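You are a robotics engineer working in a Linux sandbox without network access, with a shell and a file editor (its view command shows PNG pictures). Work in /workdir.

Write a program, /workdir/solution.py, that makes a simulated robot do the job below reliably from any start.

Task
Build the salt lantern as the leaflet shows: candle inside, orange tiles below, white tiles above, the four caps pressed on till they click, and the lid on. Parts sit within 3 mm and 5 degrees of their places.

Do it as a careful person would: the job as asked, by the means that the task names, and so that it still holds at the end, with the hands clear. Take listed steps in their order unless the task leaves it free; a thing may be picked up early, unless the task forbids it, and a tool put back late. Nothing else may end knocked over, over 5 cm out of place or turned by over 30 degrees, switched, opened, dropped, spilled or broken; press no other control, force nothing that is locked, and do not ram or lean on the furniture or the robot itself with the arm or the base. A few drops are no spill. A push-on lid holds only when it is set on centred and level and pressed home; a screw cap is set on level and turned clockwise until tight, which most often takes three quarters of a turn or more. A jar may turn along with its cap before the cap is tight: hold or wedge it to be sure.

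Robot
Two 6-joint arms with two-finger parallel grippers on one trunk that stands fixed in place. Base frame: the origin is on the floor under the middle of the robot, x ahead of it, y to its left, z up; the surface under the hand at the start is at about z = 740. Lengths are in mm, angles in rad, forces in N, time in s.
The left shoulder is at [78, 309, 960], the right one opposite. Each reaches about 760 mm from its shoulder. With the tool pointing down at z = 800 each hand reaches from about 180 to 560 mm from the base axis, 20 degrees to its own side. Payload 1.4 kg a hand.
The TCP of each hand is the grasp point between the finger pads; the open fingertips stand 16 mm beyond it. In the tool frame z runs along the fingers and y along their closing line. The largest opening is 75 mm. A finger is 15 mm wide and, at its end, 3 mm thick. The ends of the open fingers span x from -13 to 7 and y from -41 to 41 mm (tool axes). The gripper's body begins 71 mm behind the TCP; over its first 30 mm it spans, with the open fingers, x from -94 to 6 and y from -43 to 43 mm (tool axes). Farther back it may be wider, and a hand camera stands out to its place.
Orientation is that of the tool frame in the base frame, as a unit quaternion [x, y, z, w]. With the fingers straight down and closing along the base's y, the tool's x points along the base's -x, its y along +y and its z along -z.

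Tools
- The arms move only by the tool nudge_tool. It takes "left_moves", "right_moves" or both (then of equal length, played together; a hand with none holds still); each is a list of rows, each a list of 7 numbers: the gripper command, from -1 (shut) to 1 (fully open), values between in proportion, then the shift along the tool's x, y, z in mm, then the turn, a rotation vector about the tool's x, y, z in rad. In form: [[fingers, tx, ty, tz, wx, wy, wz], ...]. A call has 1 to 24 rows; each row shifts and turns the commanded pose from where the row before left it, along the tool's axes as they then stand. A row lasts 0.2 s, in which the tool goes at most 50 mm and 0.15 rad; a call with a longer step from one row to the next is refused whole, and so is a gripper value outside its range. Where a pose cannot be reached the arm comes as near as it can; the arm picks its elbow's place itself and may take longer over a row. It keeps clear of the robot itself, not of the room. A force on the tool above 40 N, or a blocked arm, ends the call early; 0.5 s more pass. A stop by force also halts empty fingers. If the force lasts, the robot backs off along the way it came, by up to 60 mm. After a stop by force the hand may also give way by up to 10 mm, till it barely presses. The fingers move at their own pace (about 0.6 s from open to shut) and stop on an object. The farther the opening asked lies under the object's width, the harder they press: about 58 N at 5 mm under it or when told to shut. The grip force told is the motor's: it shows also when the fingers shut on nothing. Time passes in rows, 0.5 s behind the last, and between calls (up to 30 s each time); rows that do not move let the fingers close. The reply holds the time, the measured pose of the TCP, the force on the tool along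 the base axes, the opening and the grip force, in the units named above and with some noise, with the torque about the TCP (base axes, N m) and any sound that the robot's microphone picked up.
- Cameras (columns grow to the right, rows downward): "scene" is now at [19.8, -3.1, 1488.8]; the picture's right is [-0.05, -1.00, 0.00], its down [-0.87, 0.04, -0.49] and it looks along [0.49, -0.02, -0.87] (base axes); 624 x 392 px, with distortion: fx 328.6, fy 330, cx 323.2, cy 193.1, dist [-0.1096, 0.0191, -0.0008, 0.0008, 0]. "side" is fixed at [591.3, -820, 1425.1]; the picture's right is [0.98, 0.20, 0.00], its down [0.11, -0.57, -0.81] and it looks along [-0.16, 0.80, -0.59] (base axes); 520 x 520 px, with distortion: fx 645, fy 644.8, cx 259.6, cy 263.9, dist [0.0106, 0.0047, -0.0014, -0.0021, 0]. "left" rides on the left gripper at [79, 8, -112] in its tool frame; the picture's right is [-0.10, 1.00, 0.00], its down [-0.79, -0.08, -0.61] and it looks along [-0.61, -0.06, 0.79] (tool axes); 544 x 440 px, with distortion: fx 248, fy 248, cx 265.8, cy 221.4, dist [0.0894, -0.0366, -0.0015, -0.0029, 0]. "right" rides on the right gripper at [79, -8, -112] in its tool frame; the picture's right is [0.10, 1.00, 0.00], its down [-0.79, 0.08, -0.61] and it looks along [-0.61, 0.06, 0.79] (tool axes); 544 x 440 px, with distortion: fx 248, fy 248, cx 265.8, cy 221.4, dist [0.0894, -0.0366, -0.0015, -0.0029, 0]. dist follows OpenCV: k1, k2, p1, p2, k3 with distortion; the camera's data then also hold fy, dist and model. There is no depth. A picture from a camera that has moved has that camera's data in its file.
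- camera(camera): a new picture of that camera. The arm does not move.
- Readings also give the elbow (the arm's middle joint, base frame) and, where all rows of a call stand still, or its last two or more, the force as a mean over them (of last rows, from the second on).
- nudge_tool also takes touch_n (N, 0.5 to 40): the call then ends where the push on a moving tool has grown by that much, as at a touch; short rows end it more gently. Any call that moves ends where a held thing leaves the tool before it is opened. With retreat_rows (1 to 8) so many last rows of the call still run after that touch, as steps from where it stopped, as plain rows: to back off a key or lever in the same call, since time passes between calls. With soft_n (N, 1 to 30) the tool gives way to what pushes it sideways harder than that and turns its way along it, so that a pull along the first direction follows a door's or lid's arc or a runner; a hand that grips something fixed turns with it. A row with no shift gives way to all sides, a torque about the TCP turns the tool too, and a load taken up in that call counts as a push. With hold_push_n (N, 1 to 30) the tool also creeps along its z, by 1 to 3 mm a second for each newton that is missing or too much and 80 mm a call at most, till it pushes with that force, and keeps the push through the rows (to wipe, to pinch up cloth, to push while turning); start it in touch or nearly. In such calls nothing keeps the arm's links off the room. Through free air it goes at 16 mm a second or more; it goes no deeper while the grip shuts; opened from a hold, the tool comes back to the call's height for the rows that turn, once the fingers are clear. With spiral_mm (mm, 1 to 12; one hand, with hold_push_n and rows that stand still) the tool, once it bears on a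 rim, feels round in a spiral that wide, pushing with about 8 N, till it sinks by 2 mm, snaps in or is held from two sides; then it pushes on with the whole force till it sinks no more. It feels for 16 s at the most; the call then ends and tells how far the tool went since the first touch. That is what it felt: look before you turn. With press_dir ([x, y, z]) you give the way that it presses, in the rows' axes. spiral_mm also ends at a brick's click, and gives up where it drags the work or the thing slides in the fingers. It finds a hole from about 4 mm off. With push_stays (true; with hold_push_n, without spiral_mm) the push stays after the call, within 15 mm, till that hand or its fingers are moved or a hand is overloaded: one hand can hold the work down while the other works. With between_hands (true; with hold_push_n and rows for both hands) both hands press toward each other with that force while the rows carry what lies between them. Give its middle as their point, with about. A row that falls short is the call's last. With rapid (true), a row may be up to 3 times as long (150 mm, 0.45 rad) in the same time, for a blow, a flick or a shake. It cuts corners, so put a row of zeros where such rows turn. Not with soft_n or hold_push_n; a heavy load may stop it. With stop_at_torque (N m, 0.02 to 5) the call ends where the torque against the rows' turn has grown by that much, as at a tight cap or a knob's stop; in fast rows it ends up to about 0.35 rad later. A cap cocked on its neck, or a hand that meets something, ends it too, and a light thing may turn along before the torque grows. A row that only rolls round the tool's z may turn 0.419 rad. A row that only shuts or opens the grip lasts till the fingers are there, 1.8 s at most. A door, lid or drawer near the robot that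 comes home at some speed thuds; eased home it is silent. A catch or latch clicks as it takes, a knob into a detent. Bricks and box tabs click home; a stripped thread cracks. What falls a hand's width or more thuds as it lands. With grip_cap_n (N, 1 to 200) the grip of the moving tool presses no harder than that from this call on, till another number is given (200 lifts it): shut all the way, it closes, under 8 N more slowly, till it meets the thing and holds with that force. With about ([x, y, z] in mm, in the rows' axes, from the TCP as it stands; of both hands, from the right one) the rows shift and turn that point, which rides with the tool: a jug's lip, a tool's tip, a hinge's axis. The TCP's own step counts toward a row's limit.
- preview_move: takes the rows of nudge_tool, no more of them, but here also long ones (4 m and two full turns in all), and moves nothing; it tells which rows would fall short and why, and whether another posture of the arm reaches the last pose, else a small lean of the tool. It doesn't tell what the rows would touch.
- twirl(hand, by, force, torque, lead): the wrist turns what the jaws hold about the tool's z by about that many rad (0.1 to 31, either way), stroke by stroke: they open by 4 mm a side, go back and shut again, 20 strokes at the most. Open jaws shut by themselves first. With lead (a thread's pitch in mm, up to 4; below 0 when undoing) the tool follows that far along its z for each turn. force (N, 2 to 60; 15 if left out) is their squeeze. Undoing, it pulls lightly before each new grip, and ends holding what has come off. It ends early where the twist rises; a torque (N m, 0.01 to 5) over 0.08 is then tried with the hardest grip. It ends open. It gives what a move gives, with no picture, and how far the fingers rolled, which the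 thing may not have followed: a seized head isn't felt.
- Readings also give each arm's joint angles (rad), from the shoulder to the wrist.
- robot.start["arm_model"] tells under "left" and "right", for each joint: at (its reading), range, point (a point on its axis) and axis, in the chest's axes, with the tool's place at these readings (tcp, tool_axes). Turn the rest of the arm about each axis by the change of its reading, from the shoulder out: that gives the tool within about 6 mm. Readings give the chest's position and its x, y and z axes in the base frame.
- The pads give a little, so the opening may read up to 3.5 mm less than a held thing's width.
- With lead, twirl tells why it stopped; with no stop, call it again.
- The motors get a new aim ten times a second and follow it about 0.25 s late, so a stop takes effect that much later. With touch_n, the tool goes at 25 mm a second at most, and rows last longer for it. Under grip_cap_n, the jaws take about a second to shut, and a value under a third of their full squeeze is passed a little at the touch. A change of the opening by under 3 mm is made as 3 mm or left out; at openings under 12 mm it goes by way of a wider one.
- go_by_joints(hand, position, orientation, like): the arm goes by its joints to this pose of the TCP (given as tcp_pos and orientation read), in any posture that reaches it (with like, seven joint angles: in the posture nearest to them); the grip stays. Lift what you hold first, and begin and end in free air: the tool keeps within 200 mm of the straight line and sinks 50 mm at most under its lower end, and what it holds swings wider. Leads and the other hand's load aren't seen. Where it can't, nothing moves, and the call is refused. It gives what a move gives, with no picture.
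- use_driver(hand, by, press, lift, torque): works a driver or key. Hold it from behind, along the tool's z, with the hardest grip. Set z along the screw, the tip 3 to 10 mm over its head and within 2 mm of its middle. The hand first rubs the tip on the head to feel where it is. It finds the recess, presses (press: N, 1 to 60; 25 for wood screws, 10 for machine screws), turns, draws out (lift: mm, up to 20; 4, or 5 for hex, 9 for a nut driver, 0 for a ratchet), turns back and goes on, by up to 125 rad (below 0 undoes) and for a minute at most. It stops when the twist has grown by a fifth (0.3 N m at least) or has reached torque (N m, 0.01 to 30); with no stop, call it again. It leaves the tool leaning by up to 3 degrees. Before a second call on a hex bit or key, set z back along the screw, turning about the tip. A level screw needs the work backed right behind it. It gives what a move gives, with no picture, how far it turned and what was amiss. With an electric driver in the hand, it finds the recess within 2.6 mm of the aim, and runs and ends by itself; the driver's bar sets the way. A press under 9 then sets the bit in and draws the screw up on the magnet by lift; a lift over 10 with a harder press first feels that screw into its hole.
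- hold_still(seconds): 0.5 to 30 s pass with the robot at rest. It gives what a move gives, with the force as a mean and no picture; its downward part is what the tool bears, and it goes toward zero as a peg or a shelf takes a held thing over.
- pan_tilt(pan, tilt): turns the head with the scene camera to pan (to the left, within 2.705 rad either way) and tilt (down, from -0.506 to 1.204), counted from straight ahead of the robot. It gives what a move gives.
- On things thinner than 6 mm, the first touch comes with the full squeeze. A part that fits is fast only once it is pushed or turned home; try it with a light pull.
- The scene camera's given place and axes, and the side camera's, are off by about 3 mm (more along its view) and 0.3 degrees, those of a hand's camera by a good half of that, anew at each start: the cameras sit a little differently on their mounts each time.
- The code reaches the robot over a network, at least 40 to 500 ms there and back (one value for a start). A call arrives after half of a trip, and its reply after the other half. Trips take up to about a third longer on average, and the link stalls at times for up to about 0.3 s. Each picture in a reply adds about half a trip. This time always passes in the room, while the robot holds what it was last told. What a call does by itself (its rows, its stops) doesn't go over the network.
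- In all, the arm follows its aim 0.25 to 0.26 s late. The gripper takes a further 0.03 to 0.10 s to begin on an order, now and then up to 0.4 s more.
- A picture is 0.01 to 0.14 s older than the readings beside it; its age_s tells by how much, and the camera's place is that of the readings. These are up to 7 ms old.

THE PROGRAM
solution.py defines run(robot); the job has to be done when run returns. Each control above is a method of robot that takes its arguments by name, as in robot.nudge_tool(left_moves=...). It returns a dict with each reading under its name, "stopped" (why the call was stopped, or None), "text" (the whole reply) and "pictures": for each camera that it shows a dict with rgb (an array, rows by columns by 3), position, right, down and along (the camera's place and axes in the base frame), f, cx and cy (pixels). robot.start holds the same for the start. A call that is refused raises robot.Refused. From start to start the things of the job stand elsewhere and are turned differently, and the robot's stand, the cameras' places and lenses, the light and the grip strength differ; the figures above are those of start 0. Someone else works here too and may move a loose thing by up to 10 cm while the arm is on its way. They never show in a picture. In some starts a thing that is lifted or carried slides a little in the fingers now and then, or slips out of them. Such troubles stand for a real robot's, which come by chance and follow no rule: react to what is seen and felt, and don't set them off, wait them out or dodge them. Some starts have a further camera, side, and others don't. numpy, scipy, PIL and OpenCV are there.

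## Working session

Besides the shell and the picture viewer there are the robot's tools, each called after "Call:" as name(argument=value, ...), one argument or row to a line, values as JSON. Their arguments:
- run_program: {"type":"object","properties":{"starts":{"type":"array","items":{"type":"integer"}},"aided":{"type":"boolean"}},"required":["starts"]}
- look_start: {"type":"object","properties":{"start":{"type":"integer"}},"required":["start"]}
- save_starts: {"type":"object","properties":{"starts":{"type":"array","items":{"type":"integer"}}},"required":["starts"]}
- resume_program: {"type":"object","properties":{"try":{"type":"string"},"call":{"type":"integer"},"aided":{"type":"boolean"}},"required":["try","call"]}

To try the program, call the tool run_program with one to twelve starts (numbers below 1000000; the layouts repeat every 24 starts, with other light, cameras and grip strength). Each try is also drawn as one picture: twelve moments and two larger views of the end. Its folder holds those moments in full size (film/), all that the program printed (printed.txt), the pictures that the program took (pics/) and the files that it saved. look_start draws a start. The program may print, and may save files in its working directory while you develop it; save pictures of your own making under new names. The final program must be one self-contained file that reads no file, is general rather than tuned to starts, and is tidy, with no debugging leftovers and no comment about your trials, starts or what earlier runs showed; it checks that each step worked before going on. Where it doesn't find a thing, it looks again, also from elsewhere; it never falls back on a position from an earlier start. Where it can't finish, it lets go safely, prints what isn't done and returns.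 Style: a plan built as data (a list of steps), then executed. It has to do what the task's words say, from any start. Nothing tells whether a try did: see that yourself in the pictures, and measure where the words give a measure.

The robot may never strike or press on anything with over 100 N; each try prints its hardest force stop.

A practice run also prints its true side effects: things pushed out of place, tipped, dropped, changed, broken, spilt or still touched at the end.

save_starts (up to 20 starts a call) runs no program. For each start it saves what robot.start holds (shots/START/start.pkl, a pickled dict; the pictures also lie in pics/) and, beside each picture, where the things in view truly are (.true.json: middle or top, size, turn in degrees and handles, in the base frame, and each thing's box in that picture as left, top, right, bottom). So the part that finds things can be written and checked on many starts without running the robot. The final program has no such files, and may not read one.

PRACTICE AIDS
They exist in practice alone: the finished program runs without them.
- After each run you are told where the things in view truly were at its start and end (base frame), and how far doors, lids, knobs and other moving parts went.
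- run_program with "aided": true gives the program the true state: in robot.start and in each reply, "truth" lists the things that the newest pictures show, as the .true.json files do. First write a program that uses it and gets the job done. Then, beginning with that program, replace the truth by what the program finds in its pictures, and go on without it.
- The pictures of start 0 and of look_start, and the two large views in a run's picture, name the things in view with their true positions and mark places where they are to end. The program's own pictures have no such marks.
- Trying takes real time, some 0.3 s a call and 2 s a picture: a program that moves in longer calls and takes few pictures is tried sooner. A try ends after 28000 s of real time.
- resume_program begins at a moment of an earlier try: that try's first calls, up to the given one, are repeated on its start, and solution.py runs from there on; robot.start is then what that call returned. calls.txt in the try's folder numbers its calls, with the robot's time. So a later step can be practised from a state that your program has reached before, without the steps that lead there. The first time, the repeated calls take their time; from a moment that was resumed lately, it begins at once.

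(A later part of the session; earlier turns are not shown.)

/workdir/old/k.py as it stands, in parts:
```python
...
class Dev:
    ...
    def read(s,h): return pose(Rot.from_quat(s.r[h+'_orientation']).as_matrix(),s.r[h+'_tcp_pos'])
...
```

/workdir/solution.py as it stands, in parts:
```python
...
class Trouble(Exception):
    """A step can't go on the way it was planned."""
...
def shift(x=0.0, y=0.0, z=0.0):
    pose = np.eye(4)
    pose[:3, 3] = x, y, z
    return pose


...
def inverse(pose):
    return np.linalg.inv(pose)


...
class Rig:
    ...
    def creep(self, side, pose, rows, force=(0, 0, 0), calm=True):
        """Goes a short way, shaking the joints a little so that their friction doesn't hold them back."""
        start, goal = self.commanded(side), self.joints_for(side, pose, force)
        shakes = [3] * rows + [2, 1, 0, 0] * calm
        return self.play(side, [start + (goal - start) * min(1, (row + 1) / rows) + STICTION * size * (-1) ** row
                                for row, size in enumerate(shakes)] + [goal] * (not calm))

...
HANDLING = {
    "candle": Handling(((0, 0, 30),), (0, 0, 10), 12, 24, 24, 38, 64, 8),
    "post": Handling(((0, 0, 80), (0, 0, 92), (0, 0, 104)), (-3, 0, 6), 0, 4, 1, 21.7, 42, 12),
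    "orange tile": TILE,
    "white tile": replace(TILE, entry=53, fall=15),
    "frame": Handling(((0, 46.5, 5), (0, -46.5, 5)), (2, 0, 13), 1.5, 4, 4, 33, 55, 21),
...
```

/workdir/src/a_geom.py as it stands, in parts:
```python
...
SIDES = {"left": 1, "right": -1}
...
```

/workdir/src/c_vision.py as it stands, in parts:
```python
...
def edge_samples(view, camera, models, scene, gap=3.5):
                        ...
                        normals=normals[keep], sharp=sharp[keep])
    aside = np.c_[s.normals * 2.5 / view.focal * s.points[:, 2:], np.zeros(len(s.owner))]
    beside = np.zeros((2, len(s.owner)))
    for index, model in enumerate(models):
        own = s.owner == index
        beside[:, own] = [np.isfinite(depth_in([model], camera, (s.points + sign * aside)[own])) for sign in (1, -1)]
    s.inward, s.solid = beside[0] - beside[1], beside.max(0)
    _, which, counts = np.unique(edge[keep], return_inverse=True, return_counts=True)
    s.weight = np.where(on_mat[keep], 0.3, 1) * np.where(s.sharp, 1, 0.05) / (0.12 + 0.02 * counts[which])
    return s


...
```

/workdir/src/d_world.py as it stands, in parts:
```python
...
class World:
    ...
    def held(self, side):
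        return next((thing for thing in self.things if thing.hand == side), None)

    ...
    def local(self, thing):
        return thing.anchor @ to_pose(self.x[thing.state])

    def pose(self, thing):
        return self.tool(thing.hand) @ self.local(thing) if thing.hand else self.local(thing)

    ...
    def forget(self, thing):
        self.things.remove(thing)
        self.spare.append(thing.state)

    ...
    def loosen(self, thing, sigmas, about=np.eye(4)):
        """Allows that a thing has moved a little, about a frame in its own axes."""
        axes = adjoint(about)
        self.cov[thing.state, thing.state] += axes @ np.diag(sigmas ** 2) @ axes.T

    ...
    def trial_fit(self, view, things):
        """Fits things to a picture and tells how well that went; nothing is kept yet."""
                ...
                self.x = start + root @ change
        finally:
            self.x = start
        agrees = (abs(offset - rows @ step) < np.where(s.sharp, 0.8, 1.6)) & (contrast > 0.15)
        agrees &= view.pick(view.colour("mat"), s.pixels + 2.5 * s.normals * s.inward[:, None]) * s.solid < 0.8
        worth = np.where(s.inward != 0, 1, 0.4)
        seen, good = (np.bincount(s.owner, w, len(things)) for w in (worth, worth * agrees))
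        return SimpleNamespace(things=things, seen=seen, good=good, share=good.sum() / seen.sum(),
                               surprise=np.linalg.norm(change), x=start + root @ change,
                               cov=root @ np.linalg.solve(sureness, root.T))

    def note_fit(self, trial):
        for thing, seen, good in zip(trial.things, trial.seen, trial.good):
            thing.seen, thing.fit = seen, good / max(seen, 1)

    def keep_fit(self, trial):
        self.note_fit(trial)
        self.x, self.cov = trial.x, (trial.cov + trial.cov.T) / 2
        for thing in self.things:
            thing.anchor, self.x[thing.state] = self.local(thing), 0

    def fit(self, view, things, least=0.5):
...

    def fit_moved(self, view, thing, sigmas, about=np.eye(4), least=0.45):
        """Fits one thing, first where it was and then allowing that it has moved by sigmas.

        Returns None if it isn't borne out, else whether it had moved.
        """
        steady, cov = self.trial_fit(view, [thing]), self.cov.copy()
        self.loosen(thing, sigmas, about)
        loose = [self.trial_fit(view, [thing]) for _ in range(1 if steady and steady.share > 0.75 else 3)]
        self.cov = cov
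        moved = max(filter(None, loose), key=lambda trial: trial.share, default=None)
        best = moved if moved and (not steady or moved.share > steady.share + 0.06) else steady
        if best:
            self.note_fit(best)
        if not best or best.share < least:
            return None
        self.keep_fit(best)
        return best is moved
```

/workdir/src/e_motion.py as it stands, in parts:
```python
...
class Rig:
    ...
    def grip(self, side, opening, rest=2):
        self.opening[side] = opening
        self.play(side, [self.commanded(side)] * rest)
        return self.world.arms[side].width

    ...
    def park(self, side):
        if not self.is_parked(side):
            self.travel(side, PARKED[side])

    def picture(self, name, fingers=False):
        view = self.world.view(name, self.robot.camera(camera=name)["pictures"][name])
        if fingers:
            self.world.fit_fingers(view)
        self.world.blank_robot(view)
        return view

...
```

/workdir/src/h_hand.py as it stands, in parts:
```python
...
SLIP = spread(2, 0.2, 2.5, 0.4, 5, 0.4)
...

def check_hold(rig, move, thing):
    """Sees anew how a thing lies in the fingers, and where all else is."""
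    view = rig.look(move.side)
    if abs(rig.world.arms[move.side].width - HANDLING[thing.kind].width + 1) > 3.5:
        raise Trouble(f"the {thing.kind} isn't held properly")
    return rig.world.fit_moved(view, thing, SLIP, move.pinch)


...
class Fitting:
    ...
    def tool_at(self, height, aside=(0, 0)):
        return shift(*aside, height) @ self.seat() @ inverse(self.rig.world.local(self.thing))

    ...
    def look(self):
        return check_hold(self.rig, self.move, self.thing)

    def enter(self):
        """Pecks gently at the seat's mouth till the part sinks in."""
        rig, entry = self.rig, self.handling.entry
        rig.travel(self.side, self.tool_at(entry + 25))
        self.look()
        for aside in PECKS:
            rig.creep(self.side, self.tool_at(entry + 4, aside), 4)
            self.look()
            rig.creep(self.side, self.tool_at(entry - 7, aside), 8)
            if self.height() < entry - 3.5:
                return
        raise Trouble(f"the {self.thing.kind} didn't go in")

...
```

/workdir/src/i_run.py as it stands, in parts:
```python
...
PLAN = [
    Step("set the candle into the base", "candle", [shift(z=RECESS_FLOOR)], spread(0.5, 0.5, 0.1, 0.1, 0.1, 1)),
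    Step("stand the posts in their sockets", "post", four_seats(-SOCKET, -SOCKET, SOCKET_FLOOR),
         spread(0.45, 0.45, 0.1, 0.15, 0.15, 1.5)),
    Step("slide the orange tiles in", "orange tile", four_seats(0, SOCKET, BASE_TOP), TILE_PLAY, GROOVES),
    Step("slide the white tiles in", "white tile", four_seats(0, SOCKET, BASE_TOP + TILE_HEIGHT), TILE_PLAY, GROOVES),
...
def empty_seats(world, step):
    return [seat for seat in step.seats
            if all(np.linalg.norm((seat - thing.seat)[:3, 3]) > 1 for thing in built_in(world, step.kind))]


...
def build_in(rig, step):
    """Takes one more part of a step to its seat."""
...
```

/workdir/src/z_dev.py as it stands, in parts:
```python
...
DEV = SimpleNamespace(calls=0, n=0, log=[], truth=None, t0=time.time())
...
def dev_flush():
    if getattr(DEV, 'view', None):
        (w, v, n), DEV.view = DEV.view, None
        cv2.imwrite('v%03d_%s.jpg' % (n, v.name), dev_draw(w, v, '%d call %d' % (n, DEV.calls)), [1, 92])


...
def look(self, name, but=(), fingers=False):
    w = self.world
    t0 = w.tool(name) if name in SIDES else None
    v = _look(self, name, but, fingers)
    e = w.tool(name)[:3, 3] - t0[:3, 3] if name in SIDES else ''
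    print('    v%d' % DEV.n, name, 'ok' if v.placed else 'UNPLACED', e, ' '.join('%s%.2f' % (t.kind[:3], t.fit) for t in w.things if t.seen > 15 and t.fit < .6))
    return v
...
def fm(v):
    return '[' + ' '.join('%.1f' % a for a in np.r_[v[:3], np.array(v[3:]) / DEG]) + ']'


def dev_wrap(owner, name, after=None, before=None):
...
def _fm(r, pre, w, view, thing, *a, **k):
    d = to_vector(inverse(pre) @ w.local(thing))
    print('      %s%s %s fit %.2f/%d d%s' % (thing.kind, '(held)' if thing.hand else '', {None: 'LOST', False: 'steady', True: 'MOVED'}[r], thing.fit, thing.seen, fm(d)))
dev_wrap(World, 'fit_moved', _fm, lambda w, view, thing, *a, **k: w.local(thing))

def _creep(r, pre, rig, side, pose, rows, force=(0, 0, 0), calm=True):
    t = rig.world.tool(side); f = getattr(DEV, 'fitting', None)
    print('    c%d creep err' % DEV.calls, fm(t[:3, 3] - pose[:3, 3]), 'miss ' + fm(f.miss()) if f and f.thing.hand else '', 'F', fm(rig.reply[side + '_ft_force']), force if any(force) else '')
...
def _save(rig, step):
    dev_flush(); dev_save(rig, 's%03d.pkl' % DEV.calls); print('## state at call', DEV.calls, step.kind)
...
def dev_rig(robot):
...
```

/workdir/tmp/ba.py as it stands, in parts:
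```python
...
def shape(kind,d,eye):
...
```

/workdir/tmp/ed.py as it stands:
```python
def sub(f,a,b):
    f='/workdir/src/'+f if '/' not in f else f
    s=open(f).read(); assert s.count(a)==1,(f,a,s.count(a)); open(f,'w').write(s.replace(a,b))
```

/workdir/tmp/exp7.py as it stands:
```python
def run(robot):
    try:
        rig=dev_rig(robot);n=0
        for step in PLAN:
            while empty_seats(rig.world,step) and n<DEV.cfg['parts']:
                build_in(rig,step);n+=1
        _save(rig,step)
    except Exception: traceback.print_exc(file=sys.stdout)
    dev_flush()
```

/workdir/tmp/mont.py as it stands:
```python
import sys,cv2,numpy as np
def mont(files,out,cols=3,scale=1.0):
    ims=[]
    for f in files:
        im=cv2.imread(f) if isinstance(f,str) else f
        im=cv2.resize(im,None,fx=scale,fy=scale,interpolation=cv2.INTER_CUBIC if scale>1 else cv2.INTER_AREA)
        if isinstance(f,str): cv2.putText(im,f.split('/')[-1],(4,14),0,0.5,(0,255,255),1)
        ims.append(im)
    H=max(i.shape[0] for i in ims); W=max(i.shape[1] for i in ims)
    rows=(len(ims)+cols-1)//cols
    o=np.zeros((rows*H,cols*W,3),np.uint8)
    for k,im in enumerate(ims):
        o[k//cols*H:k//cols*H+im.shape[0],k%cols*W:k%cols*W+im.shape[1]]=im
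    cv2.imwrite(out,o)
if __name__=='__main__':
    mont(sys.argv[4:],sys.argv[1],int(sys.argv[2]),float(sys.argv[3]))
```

View /workdir/tmp/a.png

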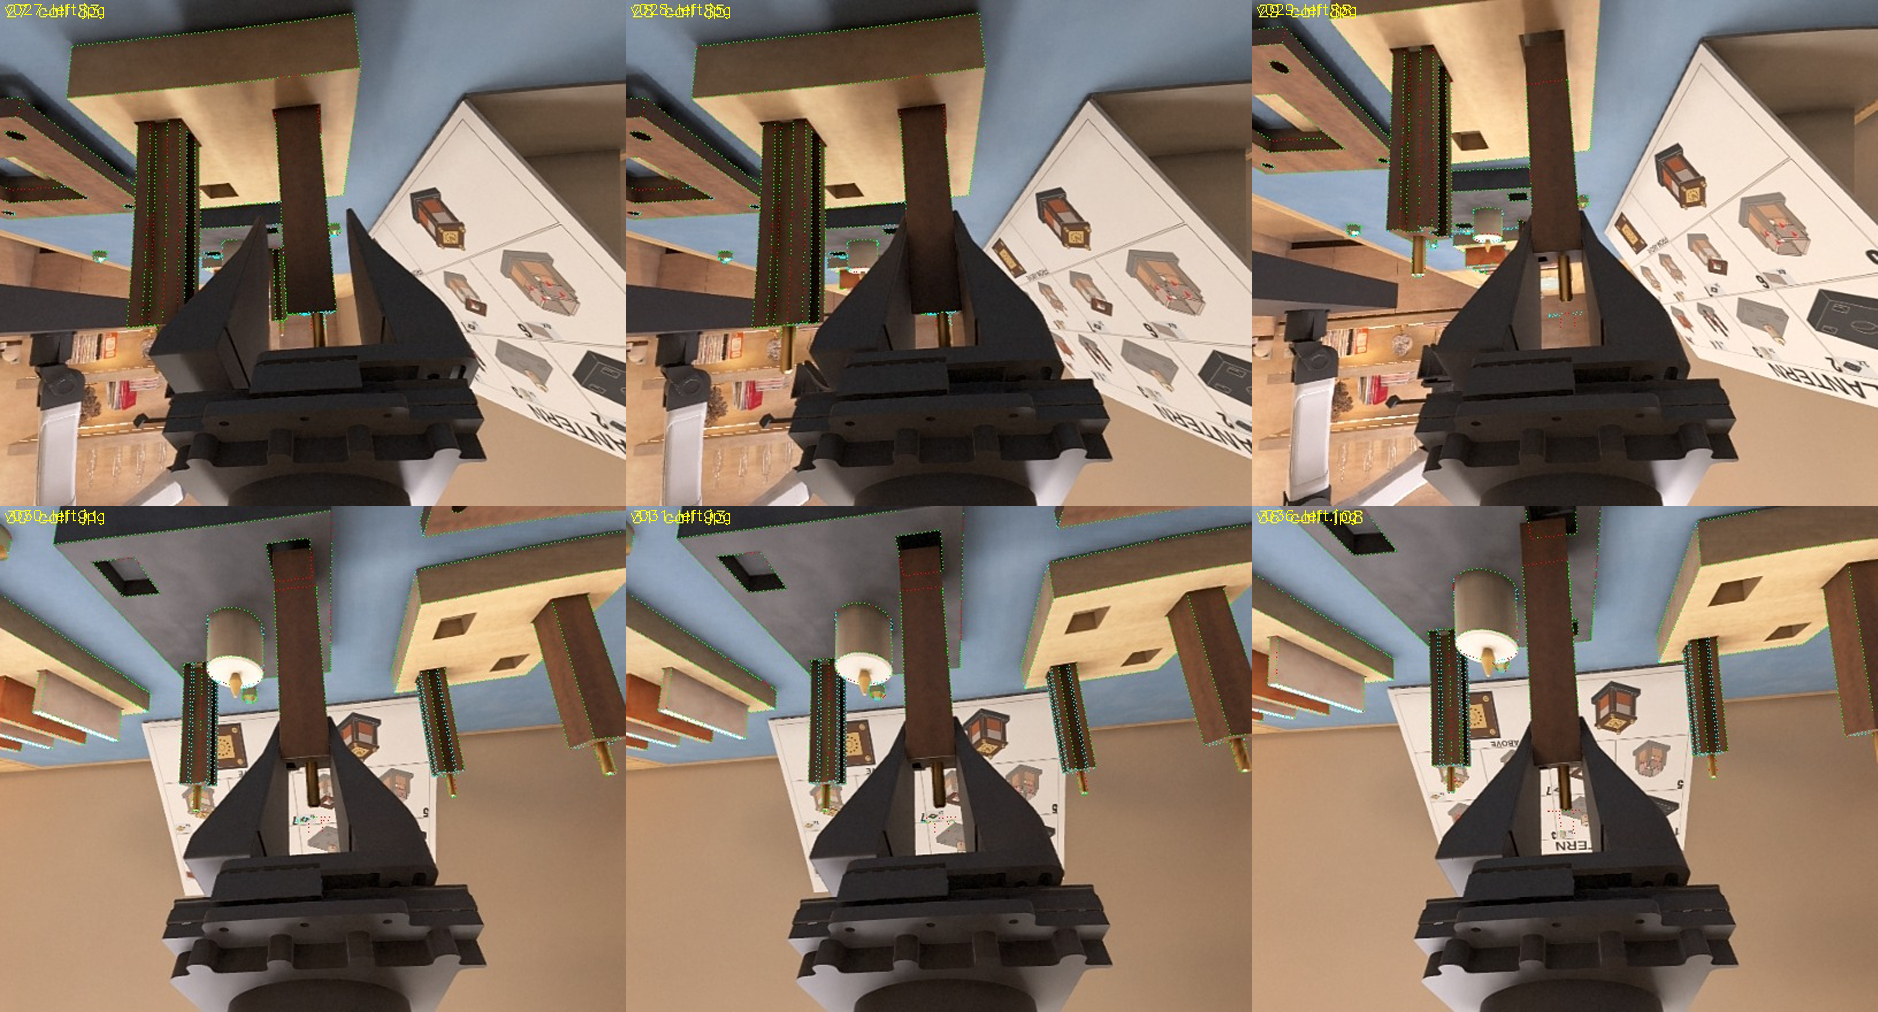

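```bash
cd /workdir/tmp && python3 - <<'E'
from ed import sub
sub('c_vision.py','''    s.weight = np.where(on_mat[keep], 0.3, 1) * np.where(s.sharp, 1, 0.05) / (0.12 + 0.02 * counts[which])
''','''    s.weight = np.where(on_mat[keep], 0.3, 1) * np.where(s.sharp, 1, 0.05) / (0.12 + 0.02 * counts[which])
    s.vote = np.where(s.sharp, 1, 0.4) * np.where(s.inward != 0, 1, 0.5) / np.maximum(counts[which], 8)
''')
sub('d_world.py','''                               surprise=np.linalg.norm(change), x=start + root @ change,
                               cov=root @ np.linalg.solve(sureness, root.T))
''','''                               ayes=s.vote @ agrees, noes=s.vote @ ~agrees, surprise=np.linalg.norm(change),
                               anchors=[thing.anchor for thing in things], x=start + root @ change,
                               cov=root @ np.linalg.solve(sureness, root.T))
''')
sub('d_world.py','''        self.x, self.cov = trial.x, (trial.cov + trial.cov.T) / 2
''','''        self.x, self.cov = trial.x, (trial.cov + trial.cov.T) / 2
        for thing, anchor in zip(trial.things, trial.anchors):
            thing.anchor = anchor
''')
s=open('../src/d_world.py').read();i=s.index('    def fit_moved')
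open('../src/d_world.py','w').write(s[:i]+'''    def fit_moved(self, view, thing, sigmas, about=np.eye(4), jumps=(np.eye(4),) * 2, least=0.45):
        """Fits one thing where it was, and as if it had made one of some jumps, give or take sigmas.

        Returns None if it isn't borne out, else whether it had moved.
        """
        def merit(trial):
            return trial.ayes - trial.noes - 0.03 * trial.surprise ** 2 + 0.7 * (trial is steady)

        steady, cov, anchor = self.trial_fit(view, [thing]), self.cov.copy(), thing.anchor
        trials = [steady]
        self.loosen(thing, sigmas, about)
        for jump in jumps[:1] if steady and steady.noes < 0.12 * steady.ayes else jumps:
            thing.anchor = anchor @ jump
            trials.append(self.trial_fit(view, [thing]))
        self.cov, thing.anchor = cov, anchor
        best = max(filter(None, trials), key=merit, default=None)
        if best:
            self.note_fit(best)
        if not best or best.share < least:
            return None
        self.keep_fit(best)
        return best is not steady
''')
sub('h_hand.py','''def check_hold(rig, move, thing):
    """Sees anew how a thing lies in the fingers, and where all else is."""
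    view = rig.look(move.side)
    if abs(rig.world.arms[move.side].width - HANDLING[thing.kind].width + 1) > 3.5:
        raise Trouble(f"the {thing.kind} isn't held properly")
    return rig.world.fit_moved(view, thing, SLIP, move.pinch)
''','''def pads_on(world, thing):
    """The frame of the pads in a held thing's axes."""
    return inverse(world.local(thing)) @ shift(*HANDLING[thing.kind].pad)


def check_hold(rig, thing):
    """Sees anew how a thing lies in the fingers, and where all else is."""
    world = rig.world
    view = rig.look(thing.hand)
    if abs(world.arms[thing.hand].width - HANDLING[thing.kind].width + 1) > 3.5:
        raise Trouble(f"the {thing.kind} isn't held properly")
    pads, down = pads_on(world, thing), -world.pose(thing)[2, :3]
    slides = np.arange(0, min(45, thing.shape.high[2] - pads[2, 3] + 12), 5)
    return world.fit_moved(view, thing, SLIP, pads, [shift(*down * slide) for slide in slides])
''')
s=open('../src/h_hand.py').read().replace('check_hold(rig, move, thing)','check_hold(rig, thing)').replace('check_hold(self.rig, self.move, self.thing)','check_hold(self.rig, self.thing)')
open('../src/h_hand.py','w').write(s)
sub('h_hand.py','rig.creep(self.side, self.tool_at(entry - 7, aside), 8)','rig.creep(self.side, self.tool_at(entry - 4.5, aside), 8, force=(0, 0, -1.5))')
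sub('z_dev.py','''fit %.2f/%d d%s' % (thing.kind''','''fit %.2f/%d (%s) d%s' % (thing.kind''')
sub('z_dev.py','thing.fit, thing.seen, fm(d)))','thing.fit, thing.seen, DEV.votes, fm(d)))')
sub('z_dev.py','def _creep(','''dev_wrap(World, 'note_fit', lambda r, pre, w, t: setattr(DEV, 'votes', '%.1f:%.1f s%.1f' % (t.ayes, t.noes, t.surprise)))
def _creep(''')
E
cd .. && cat > tmp/go.sh <<'E'
#!/bin/bash
# go.sh parts [resume.pkl]
cd /workdir; echo "{\"parts\":$1,\"resume\":\"/workdir/runs/$2\"}" > tmp/dev.json; cat src/[a-z]_*.py tmp/exp7.py > solution.py; python3 -B -c "import solution"
E
chmod +x tmp/go.sh; tmp/go.sh 7 010_start0/s077.pkl
```

```text
(no output)
```

Call:
resume_program(
  try="010_start0",
  call=77,
)

```text
start 0: the program ran to its end; ended at 439 s after 166 calls; force stops 0; side effects: none; picture: runs/011_start0/film.png
truly, at the start (base frame, mm): battery candle middle [574.0, 345.0, 771.0], turned 95.0 degrees; grooved post middle [497.0, 186.0, 822.0], turned 5.0 degrees; grooved post middle [503.0, 116.0, 822.0], turned 5.0 degrees; grooved post middle [573.0, 121.0, 822.0], turned -175.0 degrees; grooved post middle [567.0, 191.0, 822.0], turned -175.0 degrees; orange salt tile middle [432.0, -232.0, 777.0], turned 5.0 degrees; orange salt tile middle [555.0, -261.0, 777.0], turned 5.0 degrees; orange salt tile middle [439.0, -311.0, 777.0], turned 5.0 degrees; orange salt tile middle [563.0, -341.0, 777.0], turned 5.0 degrees; white salt tile middle [552.0, -221.0, 777.0], turned 5.0 degrees; white salt tile middle [436.0, -271.0, 777.0], turned 5.0 degrees; white salt tile middle [559.0, -301.0, 777.0], turned 5.0 degrees; white salt tile middle [443.0, -351.0, 777.0], turned 5.0 degrees; walnut top frame middle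 [368.0, 134.0, 759.0], turned -89.0 degrees; brass lantern lid middle [424.0, 318.0, 755.0], turned -180.0 degrees; brass cap middle [241.0, -141.0, 748.0], turned -149.0 degrees
truly, at the end (base frame, mm): battery candle middle [479.0, -48.0, 791.0], turned 95.0 degrees; grooved post middle [433.0, -94.0, 824.0], turned 0.0 degrees; grooved post middle [527.0, -94.0, 824.0], turned 90.0 degrees; grooved post middle [527.0, 0.0, 824.0], turned -180.0 degrees; grooved post middle [433.0, 0.0, 824.0], turned -90.0 degrees; orange salt tile middle [527.0, -47.0, 794.0], turned 90.0 degrees; orange salt tile middle [480.0, -93.0, 793.0], turned 0.0 degrees; orange salt tile middle [480.0, 0.0, 793.0], turned 0.0 degrees; orange salt tile middle [433.0, -47.0, 794.0], turned 90.0 degrees; white salt tile middle [552.0, -221.0, 777.0], turned 5.0 degrees; white salt tile middle [436.0, -271.0, 777.0], turned 5.0 degrees; white salt tile middle [559.0, -301.0, 777.0], turned 5.0 degrees; white salt tile middle [443.0, -351.0, 777.0], turned 5.0 degrees; walnut top frame middle [368.0, 134.0, 759.0], turned -89.0 degrees; brass lantern lid middle [424.0, 318.0, 755.0], turned -180.0 degrees; brass cap middle [241.0, -141.0, 748.0], turned -149.0 degrees
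) d[0.3 -0.3 -0.0 -0.4 -0.2 0.2]
    v69 right ok [ 0.06 -0.48 -0.64] 
      orange tile(held) steady fit 0.95/79 (3.7:0.1 s1.2) d[-0.0 -0.0 0.0 -0.0 0.0 -0.1]
    c212 creep err [-0.3 -0.4 0.0] miss [-0.6 0.5 109.0 0.1 0.0 0.1] F [0.0 0.7 -0.9] 
    v70 right ok [-0.3   0.27 -0.05] 
      orange tile(held) steady fit 0.97/73 (3.5:0.1 s0.8) d[0.0 -0.0 0.0 -0.0 -0.0 -0.1]
    c214 creep err [-0.8 -2.0 -3.1] miss [-2.6 1.3 97.3 0.3 0.7 0.1] F [1.1 0.8 -0.4] (0, 0, -1.5)
    c215 creep err [1.0 0.0 2.7] miss [0.0 -1.0 26.7 -0.1 -0.0 0.2] F [0.3 0.1 -0.4] 
    c216 creep err [0.7 0.5 1.8] miss [0.5 -0.7 25.8 -0.1 -0.0 0.1] F [1.5 0.1 -0.4] 
    c217 grip 22 -> 22.0, tool moved [0.0 -0.2 0.0]
    c218 creep err [-1.6 -0.6 -1.2]  F [3.4 0.6 0.1] 
    v71 right ok [ 0.26 -0.36 -0.43] 
## state at call 220 orange tile
== take orange tile [557.2 -257.8 751.1] right tilt 25 yaw 180 cost 4.3 pinch [0.0 0.0 45.0] t=400
    v72 right ok [0.67 1.84 1.58] 
      orange tile steady fit 0.81/94 (4.2:0.9 s0.8) d[-0.0 0.0 -0.0 0.0 -0.0 -0.0]
    c224 creep err [0.1 1.1 1.0]  F [-1.5 -0.5 0.8] 
    v73 right ok [ 0.15 -1.13  0.74] 
      orange tile steady fit 0.88/81 (3.8:0.8 s0.7) d[0.0 0.0 -0.0 0.0 -0.0 -0.0]
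    c226 creep err [-0.8 0.8 -1.1]  F [-1.3 0.0 0.2] 
    c227 creep err [0.6 0.1 0.3]  F [0.6 -1.4 1.2] 
    v74 right ok [-0.11  0.02  0.17] 
      orange tile steady fit 0.88/82 (3.9:0.6 s0.6) d[-0.0 0.0 -0.0 0.0 -0.0 -0.0]
    c229 grip 0 -> 6.8, tool moved [0.3 -0.0 0.1]
    v75 right ok [-0.23  0.02  0.13] 
      orange tile(held) steady fit 0.92/36 (2.7:0.2 s0.4) d[0.0 0.1 -0.1 0.2 -0.1 0.0]
    c231 creep err [0.7 0.7 -0.6]  F [0.7 0.4 -0.8] 
    v76 right ok [ 0.04 -0.21  0.01] 
      orange tile(held) steady fit 0.97/78 (3.9:0.1 s1.4) d[0.7 -0.3 0.1 -0.4 -0.6 0.0]
    v77 right ok [-0.06  0.41 -0.59] 
      orange tile(held) steady fit 0.94/78 (3.8:0.2 s0.9) d[0.1 -0.1 -0.0 -0.0 0.0 -0.1]
    c236 creep err [0.5 -0.1 0.6] miss [0.3 -0.0 109.6 0.0 -0.0 0.2] F [1.3 0.0 -0.3] 
    v78 right ok [-0.28  0.59 -0.22] 
      orange tile(held) MOVED fit 0.99/72 (3.8:0.1 s1.2) d[-2.8 -0.0 -2.9 -0.1 3.7 -0.1]
    c238 creep err [-3.5 -0.3 -5.2] miss [-5.0 -0.7 95.2 -0.4 1.3 0.2] F [0.0 0.0 -0.4] (0, 0, -1.5)
    c239 creep err [-0.4 -0.5 0.9] miss [-0.7 -0.6 24.8 -0.1 0.2 0.1] F [0.9 0.4 -1.0] 
    c240 grip 22 -> 22.0, tool moved [0.4 -0.0 0.4]
    c241 creep err [-0.2 -0.9 -0.7]  F [4.8 1.8 -0.1] 
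    v79 right ok [-0.4   0.42 -0.57] can0.56
## state at call 243 lid
```

```bash
cd /workdir && grep -E "==|MOVED|LOST|UNPL|-1.5\)|!!|grip 0" runs/011_start0/printed.txt | cut -c1-150; tmp/go.sh 10 011_start0/s243.pkl; tail -2 runs/011_start0/calls.txt
```

```text
== take post [566.3 193.7 753.0] left tilt 40 yaw 0 cost 1.7 pinch [0.0 0.0 80.0] t=144
    c88 grip 0 -> 21.2, tool moved [0.5 -0.6 -0.1]
      post(held) MOVED fit 0.85/133 (6.8:0.7 s1.8) d[-0.7 3.6 -21.6 0.1 0.4 0.1]
      post(held) MOVED fit 0.99/134 (7.6:0.1 s1.3) d[-0.0 -0.9 1.0 1.1 -0.0 0.0]
    c98 creep err [-0.7 -0.2 -3.3] miss [-0.0 -1.1 4.1 -0.2 0.1 0.3] F [1.0 -0.5 -0.2] (0, 0, -1.5)
== take post [570.9 125.2 752.9] left tilt 30 yaw 0 cost 1.0 pinch [0.0 0.0 80.0] t=196
    c112 grip 0 -> 21.2, tool moved [-0.2 -0.6 -0.1]
    c121 creep err [-0.5 -0.6 -4.8] miss [0.7 0.6 2.7 -0.0 -0.2 0.2] F [-0.1 0.1 -0.4] (0, 0, -1.5)
== take post [494.8 189.3 753.2] left tilt 30 yaw 0 cost 1.0 pinch [0.0 0.0 92.0] t=230
      post MOVED fit 0.79/236 (8.6:1.3 s0.5) d[0.2 -0.2 0.0 0.0 0.0 0.4]
    c137 grip 0 -> 21.2, tool moved [0.3 0.4 1.0]
    c146 creep err [-1.1 -0.4 -4.6] miss [-1.4 0.3 2.9 0.4 0.2 0.0] F [0.5 -0.6 -0.6] (0, 0, -1.5)
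== take orange tile [442.1 -308.9 751.1] right tilt 25 yaw 0 cost 4.6 pinch [0.0 0.0 45.0] t=277
    c160 grip 0 -> 6.8, tool moved [-0.2 -0.3 -0.3]
    c170 creep err [-2.9 -1.4 -5.6] miss [-4.0 -2.0 94.9 -0.7 1.0 0.2] F [-0.3 -2.1 -0.8] (0, 0, -1.5)
== take orange tile [434.4 -229.2 751.1] right tilt 45 yaw 180 cost 9.6 pinch [10.0 0.0 45.0] t=319
    c181 grip 0 -> 6.8, tool moved [-0.4 0.1 -0.2]
    c191 creep err [-2.8 -2.6 -9.8] miss [-3.7 4.2 90.7 1.3 1.1 -0.0] F [0.4 0.3 -0.5] (0, 0, -1.5)
== take orange tile [564.8 -337.3 751.1] right tilt 25 yaw 0 cost 3.9 pinch [0.0 0.0 45.0] t=356
    c204 grip 0 -> 6.8, tool moved [-0.2 -0.0 0.7]
    c214 creep err [-0.8 -2.0 -3.1] miss [-2.6 1.3 97.3 0.3 0.7 0.1] F [1.1 0.8 -0.4] (0, 0, -1.5)
== take orange tile [557.2 -257.8 751.1] right tilt 25 yaw 180 cost 4.3 pinch [0.0 0.0 45.0] t=400
    c229 grip 0 -> 6.8, tool moved [0.3 -0.0 0.1]
      orange tile(held) MOVED fit 0.99/72 (3.8:0.1 s1.2) d[-2.8 -0.0 -2.9 -0.1 3.7 -0.1]
    c238 creep err [-3.5 -0.3 -5.2] miss [-5.0 -0.7 95.2 -0.4 1.3 0.2] F [0.0 0.0 -0.4] (0, 0, -1.5)
242 438.8 s nudge_tool
243 438.9 s camera
```

Call:
resume_program(
  try="011_start0",
  call=243,
)

```text
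start 0: the program ran to its end; ended at 538 s after 60 calls; force stops 0; side effects: none; picture: runs/012_start0/film.png
truly, at the start (base frame, mm): battery candle middle [574.0, 345.0, 771.0], turned 95.0 degrees; grooved post middle [497.0, 186.0, 822.0], turned 5.0 degrees; grooved post middle [503.0, 116.0, 822.0], turned 5.0 degrees; grooved post middle [573.0, 121.0, 822.0], turned -175.0 degrees; grooved post middle [567.0, 191.0, 822.0], turned -175.0 degrees; orange salt tile middle [432.0, -232.0, 777.0], turned 5.0 degrees; orange salt tile middle [555.0, -261.0, 777.0], turned 5.0 degrees; orange salt tile middle [439.0, -311.0, 777.0], turned 5.0 degrees; orange salt tile middle [563.0, -341.0, 777.0], turned 5.0 degrees; white salt tile middle [552.0, -221.0, 777.0], turned 5.0 degrees; white salt tile middle [436.0, -271.0, 777.0], turned 5.0 degrees; white salt tile middle [559.0, -301.0, 777.0], turned 5.0 degrees; white salt tile middle [443.0, -351.0, 777.0], turned 5.0 degrees; walnut top frame middle [368.0, 134.0, 759.0], turned -89.0 degrees; brass lantern lid middle [424.0, 318.0, 755.0], turned -180.0 degrees; brass cap middle [241.0, -141.0, 748.0], turned -149.0 degrees
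truly, at the end (base frame, mm): battery candle middle [479.0, -47.0, 791.0], turned 95.0 degrees; grooved post middle [433.0, -94.0, 824.0], turned 0.0 degrees; grooved post middle [527.0, -94.0, 824.0], turned 90.0 degrees; grooved post middle [527.0, 0.0, 824.0], turned -180.0 degrees; grooved post middle [433.0, -1.0, 824.0], turned -90.0 degrees; orange salt tile middle [573.0, 8.0, 757.0], turned 92.0 degrees; orange salt tile middle [480.0, -94.0, 793.0], turned 0.0 degrees; orange salt tile middle [480.0, -1.0, 793.0], turned 1.0 degrees; orange salt tile middle [433.0, -47.0, 793.0], turned 91.0 degrees; white salt tile middle [552.0, -221.0, 777.0], turned 5.0 degrees; white salt tile middle [433.0, -48.0, 845.0], turned 91.0 degrees; white salt tile middle [484.0, -137.0, 758.0], turned 0.0 degrees; white salt tile middle [480.0, 0.0, 845.0], turned 0.0 degrees; walnut top frame middle [368.0, 134.0, 759.0], turned -89.0 degrees; brass lantern lid middle [424.0, 318.0, 755.0], turned -180.0 degrees; brass cap middle [241.0, -141.0, 748.0], turned -149.0 degrees
.1] F [-0.4 -1.1 -0.5] 
    c287 grip 22 -> 22.0, tool moved [-0.2 0.9 0.0]
    c288 creep err [0.9 -0.9 -0.5]  F [-2.9 -0.4 -0.7] 
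    v95 right ok [-0.25  0.4  -0.39] ora0.25
## state at call 290 white tile
== take white tile [561.3 -297.3 751.1] right tilt 30 yaw 180 cost 0.9 pinch [0.0 0.0 45.0] t=517
    v96 right ok [0.85 1.62 1.57] 
      white tile steady fit 0.76/99 (3.9:1.2 s0.6) d[-0.0 0.0 0.0 0.0 -0.0 -0.0]
    c294 creep err [0.5 -0.5 0.9]  F [-0.3 0.9 -0.7] 
    v97 right ok [ 0.51 -1.08  0.86] 
      white tile steady fit 0.86/78 (3.9:0.7 s0.7) d[-0.0 0.0 -0.0 -0.0 -0.0 -0.0]
    c296 creep err [-0.3 -0.1 0.3]  F [0.4 0.7 -0.1] 
    v98 right ok [-0.1   0.3   0.07] bas0.15
      white tile MOVED fit 0.81/76 (3.8:0.8 s0.5) d[1.0 0.0 -0.0 0.0 0.0 -0.2]
    c298 grip 0 -> 6.8, tool moved [0.3 -0.1 0.0]
    v99 right ok [0.  0.1 0.3] bas0.35
      white tile(held) steady fit 0.88/32 (2.0:0.3 s1.0) d[0.2 -0.2 0.0 -0.3 -0.0 -0.3]
    c300 creep err [-0.3 -0.2 2.1]  F [-3.2 0.4 -0.9] 
    v100 right ok [ 0.02 -0.45 -0.2 ] 
      white tile(held) steady fit 0.84/81 (3.4:0.6 s1.7) d[-0.9 -0.5 -0.3 -0.5 0.6 0.1]
   !! stopped in row 10 (right hand): the held thing left the tool; the commanded pose is now the measured one ['heard: thud', 'stopped in row 10 (right hand): the held thing left the tool; the commanded pose is now the measured one']
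Traceback (most recent call last):
  File "solution.py", line 1778, in run
    build_in(rig,step);n+=1
    ~~~~~~~~^^^^^^^^^^
  File "solution.py", line 1738, in new
    r = old(*a, **k)
  File "solution.py", line 1635, in build_in
    action(fitting)
    ~~~~~~^^^^^^^^^
  File "solution.py", line 1518, in enter
    rig.travel(self.side, self.tool_at(entry + 25))
    ~~~~~~~~~~^^^^^^^^^^^^^^^^^^^^^^^^^^^^^^^^^^^^^
  File "solution.py", line 1127, in travel
    self.sweep(side, [self.joints_for(side, tool_pose(side, q)) for q in route[1:]], 24.0 if held else 30.0, 2)
    ~~~~~~~~~~^^^^^^^^^^^^^^^^^^^^^^^^^^^^^^^^^^^^^^^^^^^^^^^^^^^^^^^^^^^^^^^^^^^^^^^^^^^^^^^^^^^^^^^^^^^^^^^^^
  File "solution.py", line 1077, in sweep
    return self.play(side, joints[1:] + joints[-1:] * rest)
           ~~~~~~~~~^^^^^^^^^^^^^^^^^^^^^^^^^^^^^^^^^^^^^^^
  File "solution.py", line 1053, in play
    raise Trouble(f"the {side} arm fell short: {self.reply['stopped'] or 'out of reach'}")
<run_path>.Trouble: the right arm fell short: stopped in row 10 (right hand): the held thing left the tool; the commanded pose is now the measured one
```

```bash
cd /workdir && grep -E "==|MOVED|LOST|UNPL|-1.5\)|!!|grip 0| ok .*[a-z]0\." runs/012_start0/printed.txt | cut -c1-150; cd runs/012_start0; python3 ../../tmp/mont.py ../../tmp/a.png 3 1.1 ../011_start0/v05[0-9]*.jpg; ls ../011_start0/v*; grep -n -A22 "take orange tile \[434" ../011_start0/printed.txt | cut -c1-150
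```

```text
== take white tile [445.4 -349.0 751.2] right tilt 30 yaw 0 cost 0.9 pinch [0.0 0.0 45.0] t=439
    v82 right ok [ 0.17  0.61 -0.25] bas0.57
    c252 grip 0 -> 6.8, tool moved [-0.0 -0.1 -0.3]
    v83 right ok [ 0.08 -0.05  0.37] bas0.59
    v84 right ok [ 0.07 -0.17 -0.47] bas0.59
    v85 right ok [-0.61  0.48 -1.3 ] ora0.08
    v86 right ok [-1.01  0.48 -0.15] ora0.10 can0.57
    c262 creep err [-2.9 -0.6 -6.5] miss [-4.0 -0.9 41.9 -0.4 1.0 0.3] F [-4.1 -3.1 -2.1] (0, 0, -1.5)
    v87 right ok [-0.13  0.19 -0.43] ora0.13
== take white tile [437.7 -269.2 751.2] right tilt 30 yaw 0 cost 0.9 pinch [0.0 0.0 45.0] t=479
    v88 right ok [0.36 0.56 0.58] ora0.45 bas0.56
    v89 right ok [ 0.04 -0.46  0.56] ora0.21
      white tile MOVED fit 0.90/74 (4.1:0.5 s0.4) d[0.8 0.1 -0.0 -0.0 0.0 -0.4]
    v90 right ok [-0.17 -0.32 -0.28] ora0.14
    c275 grip 0 -> 6.8, tool moved [0.1 0.0 0.2]
    v91 right ok [-0.12 -0.07 -0.11] ora0.20 bas0.58
    v92 right ok [-0.   -0.43 -0.03] ora0.58 bas0.50
    v93 right ok [-0.16 -0.71 -0.27] ora0.44 can0.45
    v94 right ok [-0.2   0.25 -0.03] ora0.33
    c285 creep err [-0.4 -1.7 -3.8] miss [-2.2 1.0 44.7 0.5 0.6 0.1] F [-0.5 0.1 -0.9] (0, 0, -1.5)
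    v95 right ok [-0.25  0.4  -0.39] ora0.25
== take white tile [561.3 -297.3 751.1] right tilt 30 yaw 180 cost 0.9 pinch [0.0 0.0 45.0] t=517
    v98 right ok [-0.1   0.3   0.07] bas0.15
      white tile MOVED fit 0.81/76 (3.8:0.8 s0.5) d[1.0 0.0 -0.0 0.0 0.0 -0.2]
    c298 grip 0 -> 6.8, tool moved [0.3 -0.1 0.0]
    v99 right ok [0.  0.1 0.3] bas0.35
   !! stopped in row 10 (right hand): the held thing left the tool; the commanded pose is now the measured one ['heard: thud', 'stopped in row 10 (rig
../011_start0/v026_left.jpg
../011_start0/v027_left.jpg
../011_start0/v028_left.jpg
../011_start0/v029_left.jpg
../011_start0/v030_left.jpg
../011_start0/v031_left.jpg
../011_start0/v032_left.jpg
../011_start0/v033_left.jpg
../011_start0/v034_left.jpg
../011_start0/v035_left.jpg
../011_start0/v036_left.jpg
../011_start0/v037_left.jpg
../011_start0/v038_left.jpg
../011_start0/v039_left.jpg
../011_start0/v040_left.jpg
../011_start0/v041_left.jpg
../011_start0/v042_left.jpg
../011_start0/v043_left.jpg
../011_start0/v044_left.jpg
../011_start0/v045_left.jpg
../011_start0/v046_left.jpg
../011_start0/v047_left.jpg
../011_start0/v048_left.jpg
../011_start0/v049_left.jpg
../011_start0/v050_right.jpg
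../011_start0/v051_right.jpg
../011_start0/v052_right.jpg
../011_start0/v053_right.jpg
../011_start0/v054_right.jpg
../011_start0/v055_right.jpg
../011_start0/v056_right.jpg
../011_start0/v057_right.jpg
../011_start0/v058_right.jpg
../011_start0/v059_right.jpg
../011_start0/v060_right.jpg
../011_start0/v061_right.jpg
../011_start0/v062_right.jpg
../011_start0/v063_right.jpg
../011_start0/v064_right.jpg
../011_start0/v065_right.jpg
../011_start0/v066_right.jpg
../011_start0/v067_right.jpg
../011_start0/v068_right.jpg
../011_start0/v069_right.jpg
../011_start0/v070_right.jpg
../011_start0/v071_right.jpg
../011_start0/v072_right.jpg
../011_start0/v073_right.jpg
../011_start0/v074_right.jpg
../011_start0/v075_right.jpg
../011_start0/v076_right.jpg
../011_start0/v077_right.jpg
../011_start0/v078_right.jpg
../011_start0/v079_right.jpg
110:== take orange tile [434.4 -229.2 751.1] right tilt 45 yaw 180 cost 9.6 pinch [10.0 0.0 45.0] t=319
111-    v57 right ok [-1.66  0.45  0.51] bas0.57
112-      orange tile steady fit 0.93/89 (4.2:0.3 s0.9) d[0.0 0.0 -0.0 0.0 -0.0 -0.0]
113-    c179 creep err [-0.1 0.4 -0.3]  F [-0.9 -0.1 -0.5] 
114-    v58 right ok [-0.06 -0.02  0.66] 
115-      orange tile steady fit 0.87/69 (4.0:0.5 s0.6) d[0.0 0.0 -0.0 0.0 -0.0 -0.0]
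116-    c181 grip 0 -> 6.8, tool moved [-0.4 0.1 -0.2]
117-    v59 right ok [ 0.18 -0.15  0.13] bas0.60
118-      orange tile(held) steady fit 1.00/46 (2.4:0.0 s0.8) d[0.2 0.0 -0.1 0.2 -0.3 0.3]
119-    c183 creep err [-0.8 0.5 0.7]  F [-0.8 -1.0 1.2] 
120-    v60 right ok [-0.43 -1.19 -0.41] whi0.46 bas0.57
121-      orange tile(held) steady fit 0.96/98 (4.0:0.1 s1.9) d[0.9 0.0 0.0 -0.0 -0.1 -0.1]
122-    v61 right ok [ 0.47 -1.4   0.96] 
123-      orange tile(held) steady fit 0.94/98 (3.8:0.3 s0.6) d[-0.1 -0.0 0.0 -0.0 0.0 -0.0]
124-    c189 creep err [-0.1 0.7 1.7] miss [0.7 0.4 110.7 0.2 -0.1 0.1] F [-1.5 -1.3 -1.2] 
125-    v62 right ok [-0.55  0.73  0.08] can0.29
126-      orange tile(held) steady fit 0.93/85 (3.2:0.5 s0.3) d[0.1 0.0 -0.0 0.0 -0.0 -0.0]
127-    c191 creep err [-2.8 -2.6 -9.8] miss [-3.7 4.2 90.7 1.3 1.1 -0.0] F [0.4 0.3 -0.5] (0, 0, -1.5)
128-    c192 creep err [0.2 0.1 -0.5] miss [0.2 -0.2 44.5 -0.1 -0.2 0.2] F [-2.6 0.4 -0.8] 
129-    c193 grip 22 -> 22.0, tool moved [0.4 1.2 0.2]
130-    c194 creep err [0.6 0.4 -2.6]  F [-1.3 -0.5 -1.0] 
131-    v63 right ok [-0.01 -0.3  -0.25] 
132-## state at call 196 orange tile
```

View /workdir/runs/012_start0/film.png

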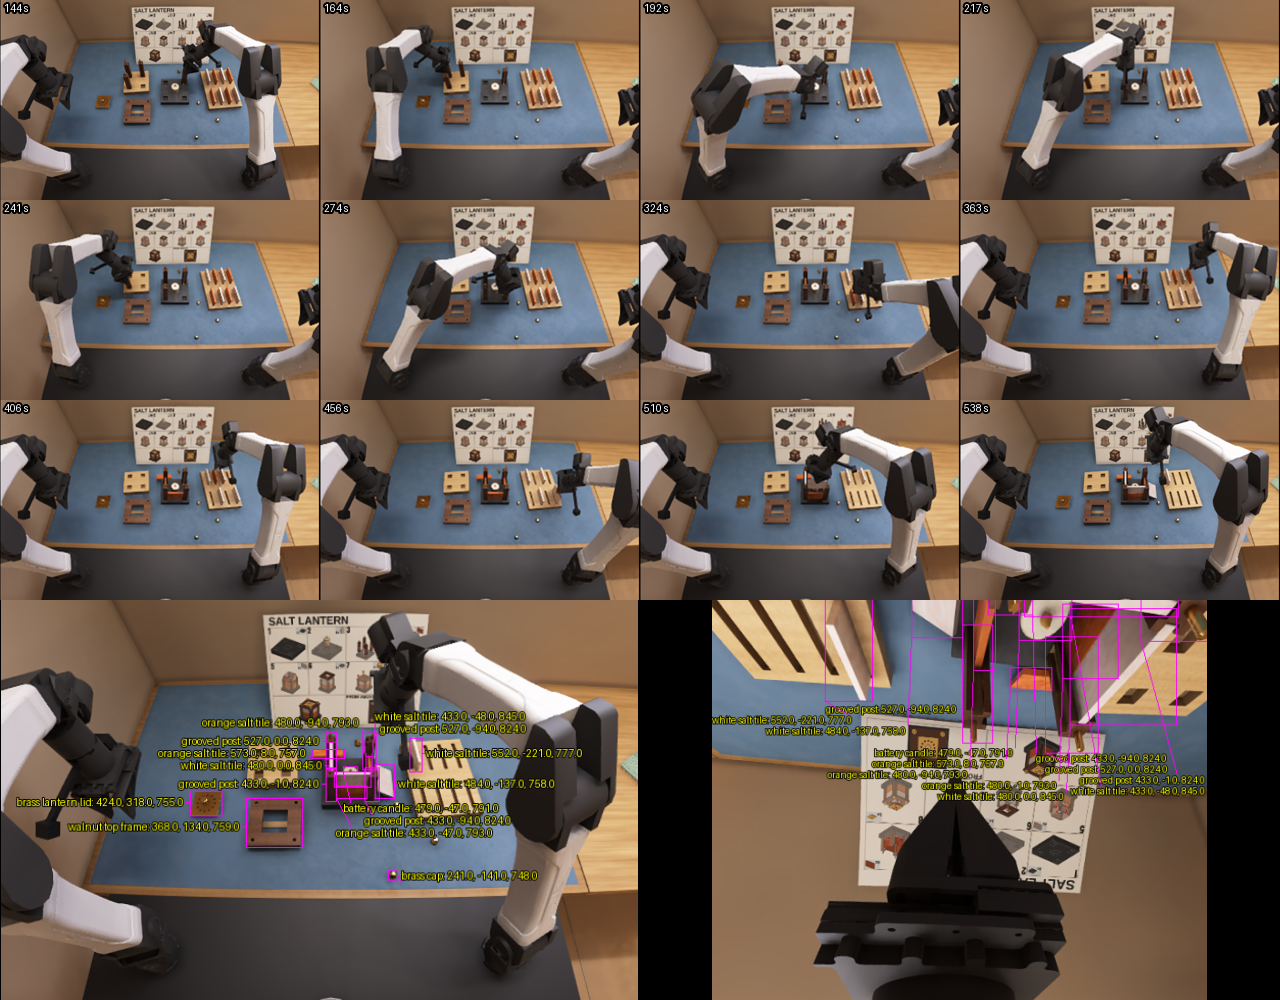

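```bash
cd /workdir && cat > tmp/exp7.py <<'E'
def run(robot):
    try:
        rig=dev_rig(robot);n=0;w=rig.world
        for step in PLAN:
            for _ in range(len(empty_seats(w,step))):
                if n>=DEV.cfg['parts']: break
                n+=1
                try: build_in(rig,step)
                except Trouble as e:
                    print('TROUBLE',e)
                    for h in SIDES:
                        t=w.held(h)
                        if t:
                            if w.arms[h].width>3: raise
                            w.forget(t);rig.grip(h,40);rig.look(h);rig.park(h);rig.picture('scene')
        _save(rig,step)
        for h in SIDES: rig.park(h)
    except Exception: traceback.print_exc(file=sys.stdout)
    dev_flush()
E
tmp/go.sh 30
```

```text
(no output)
```

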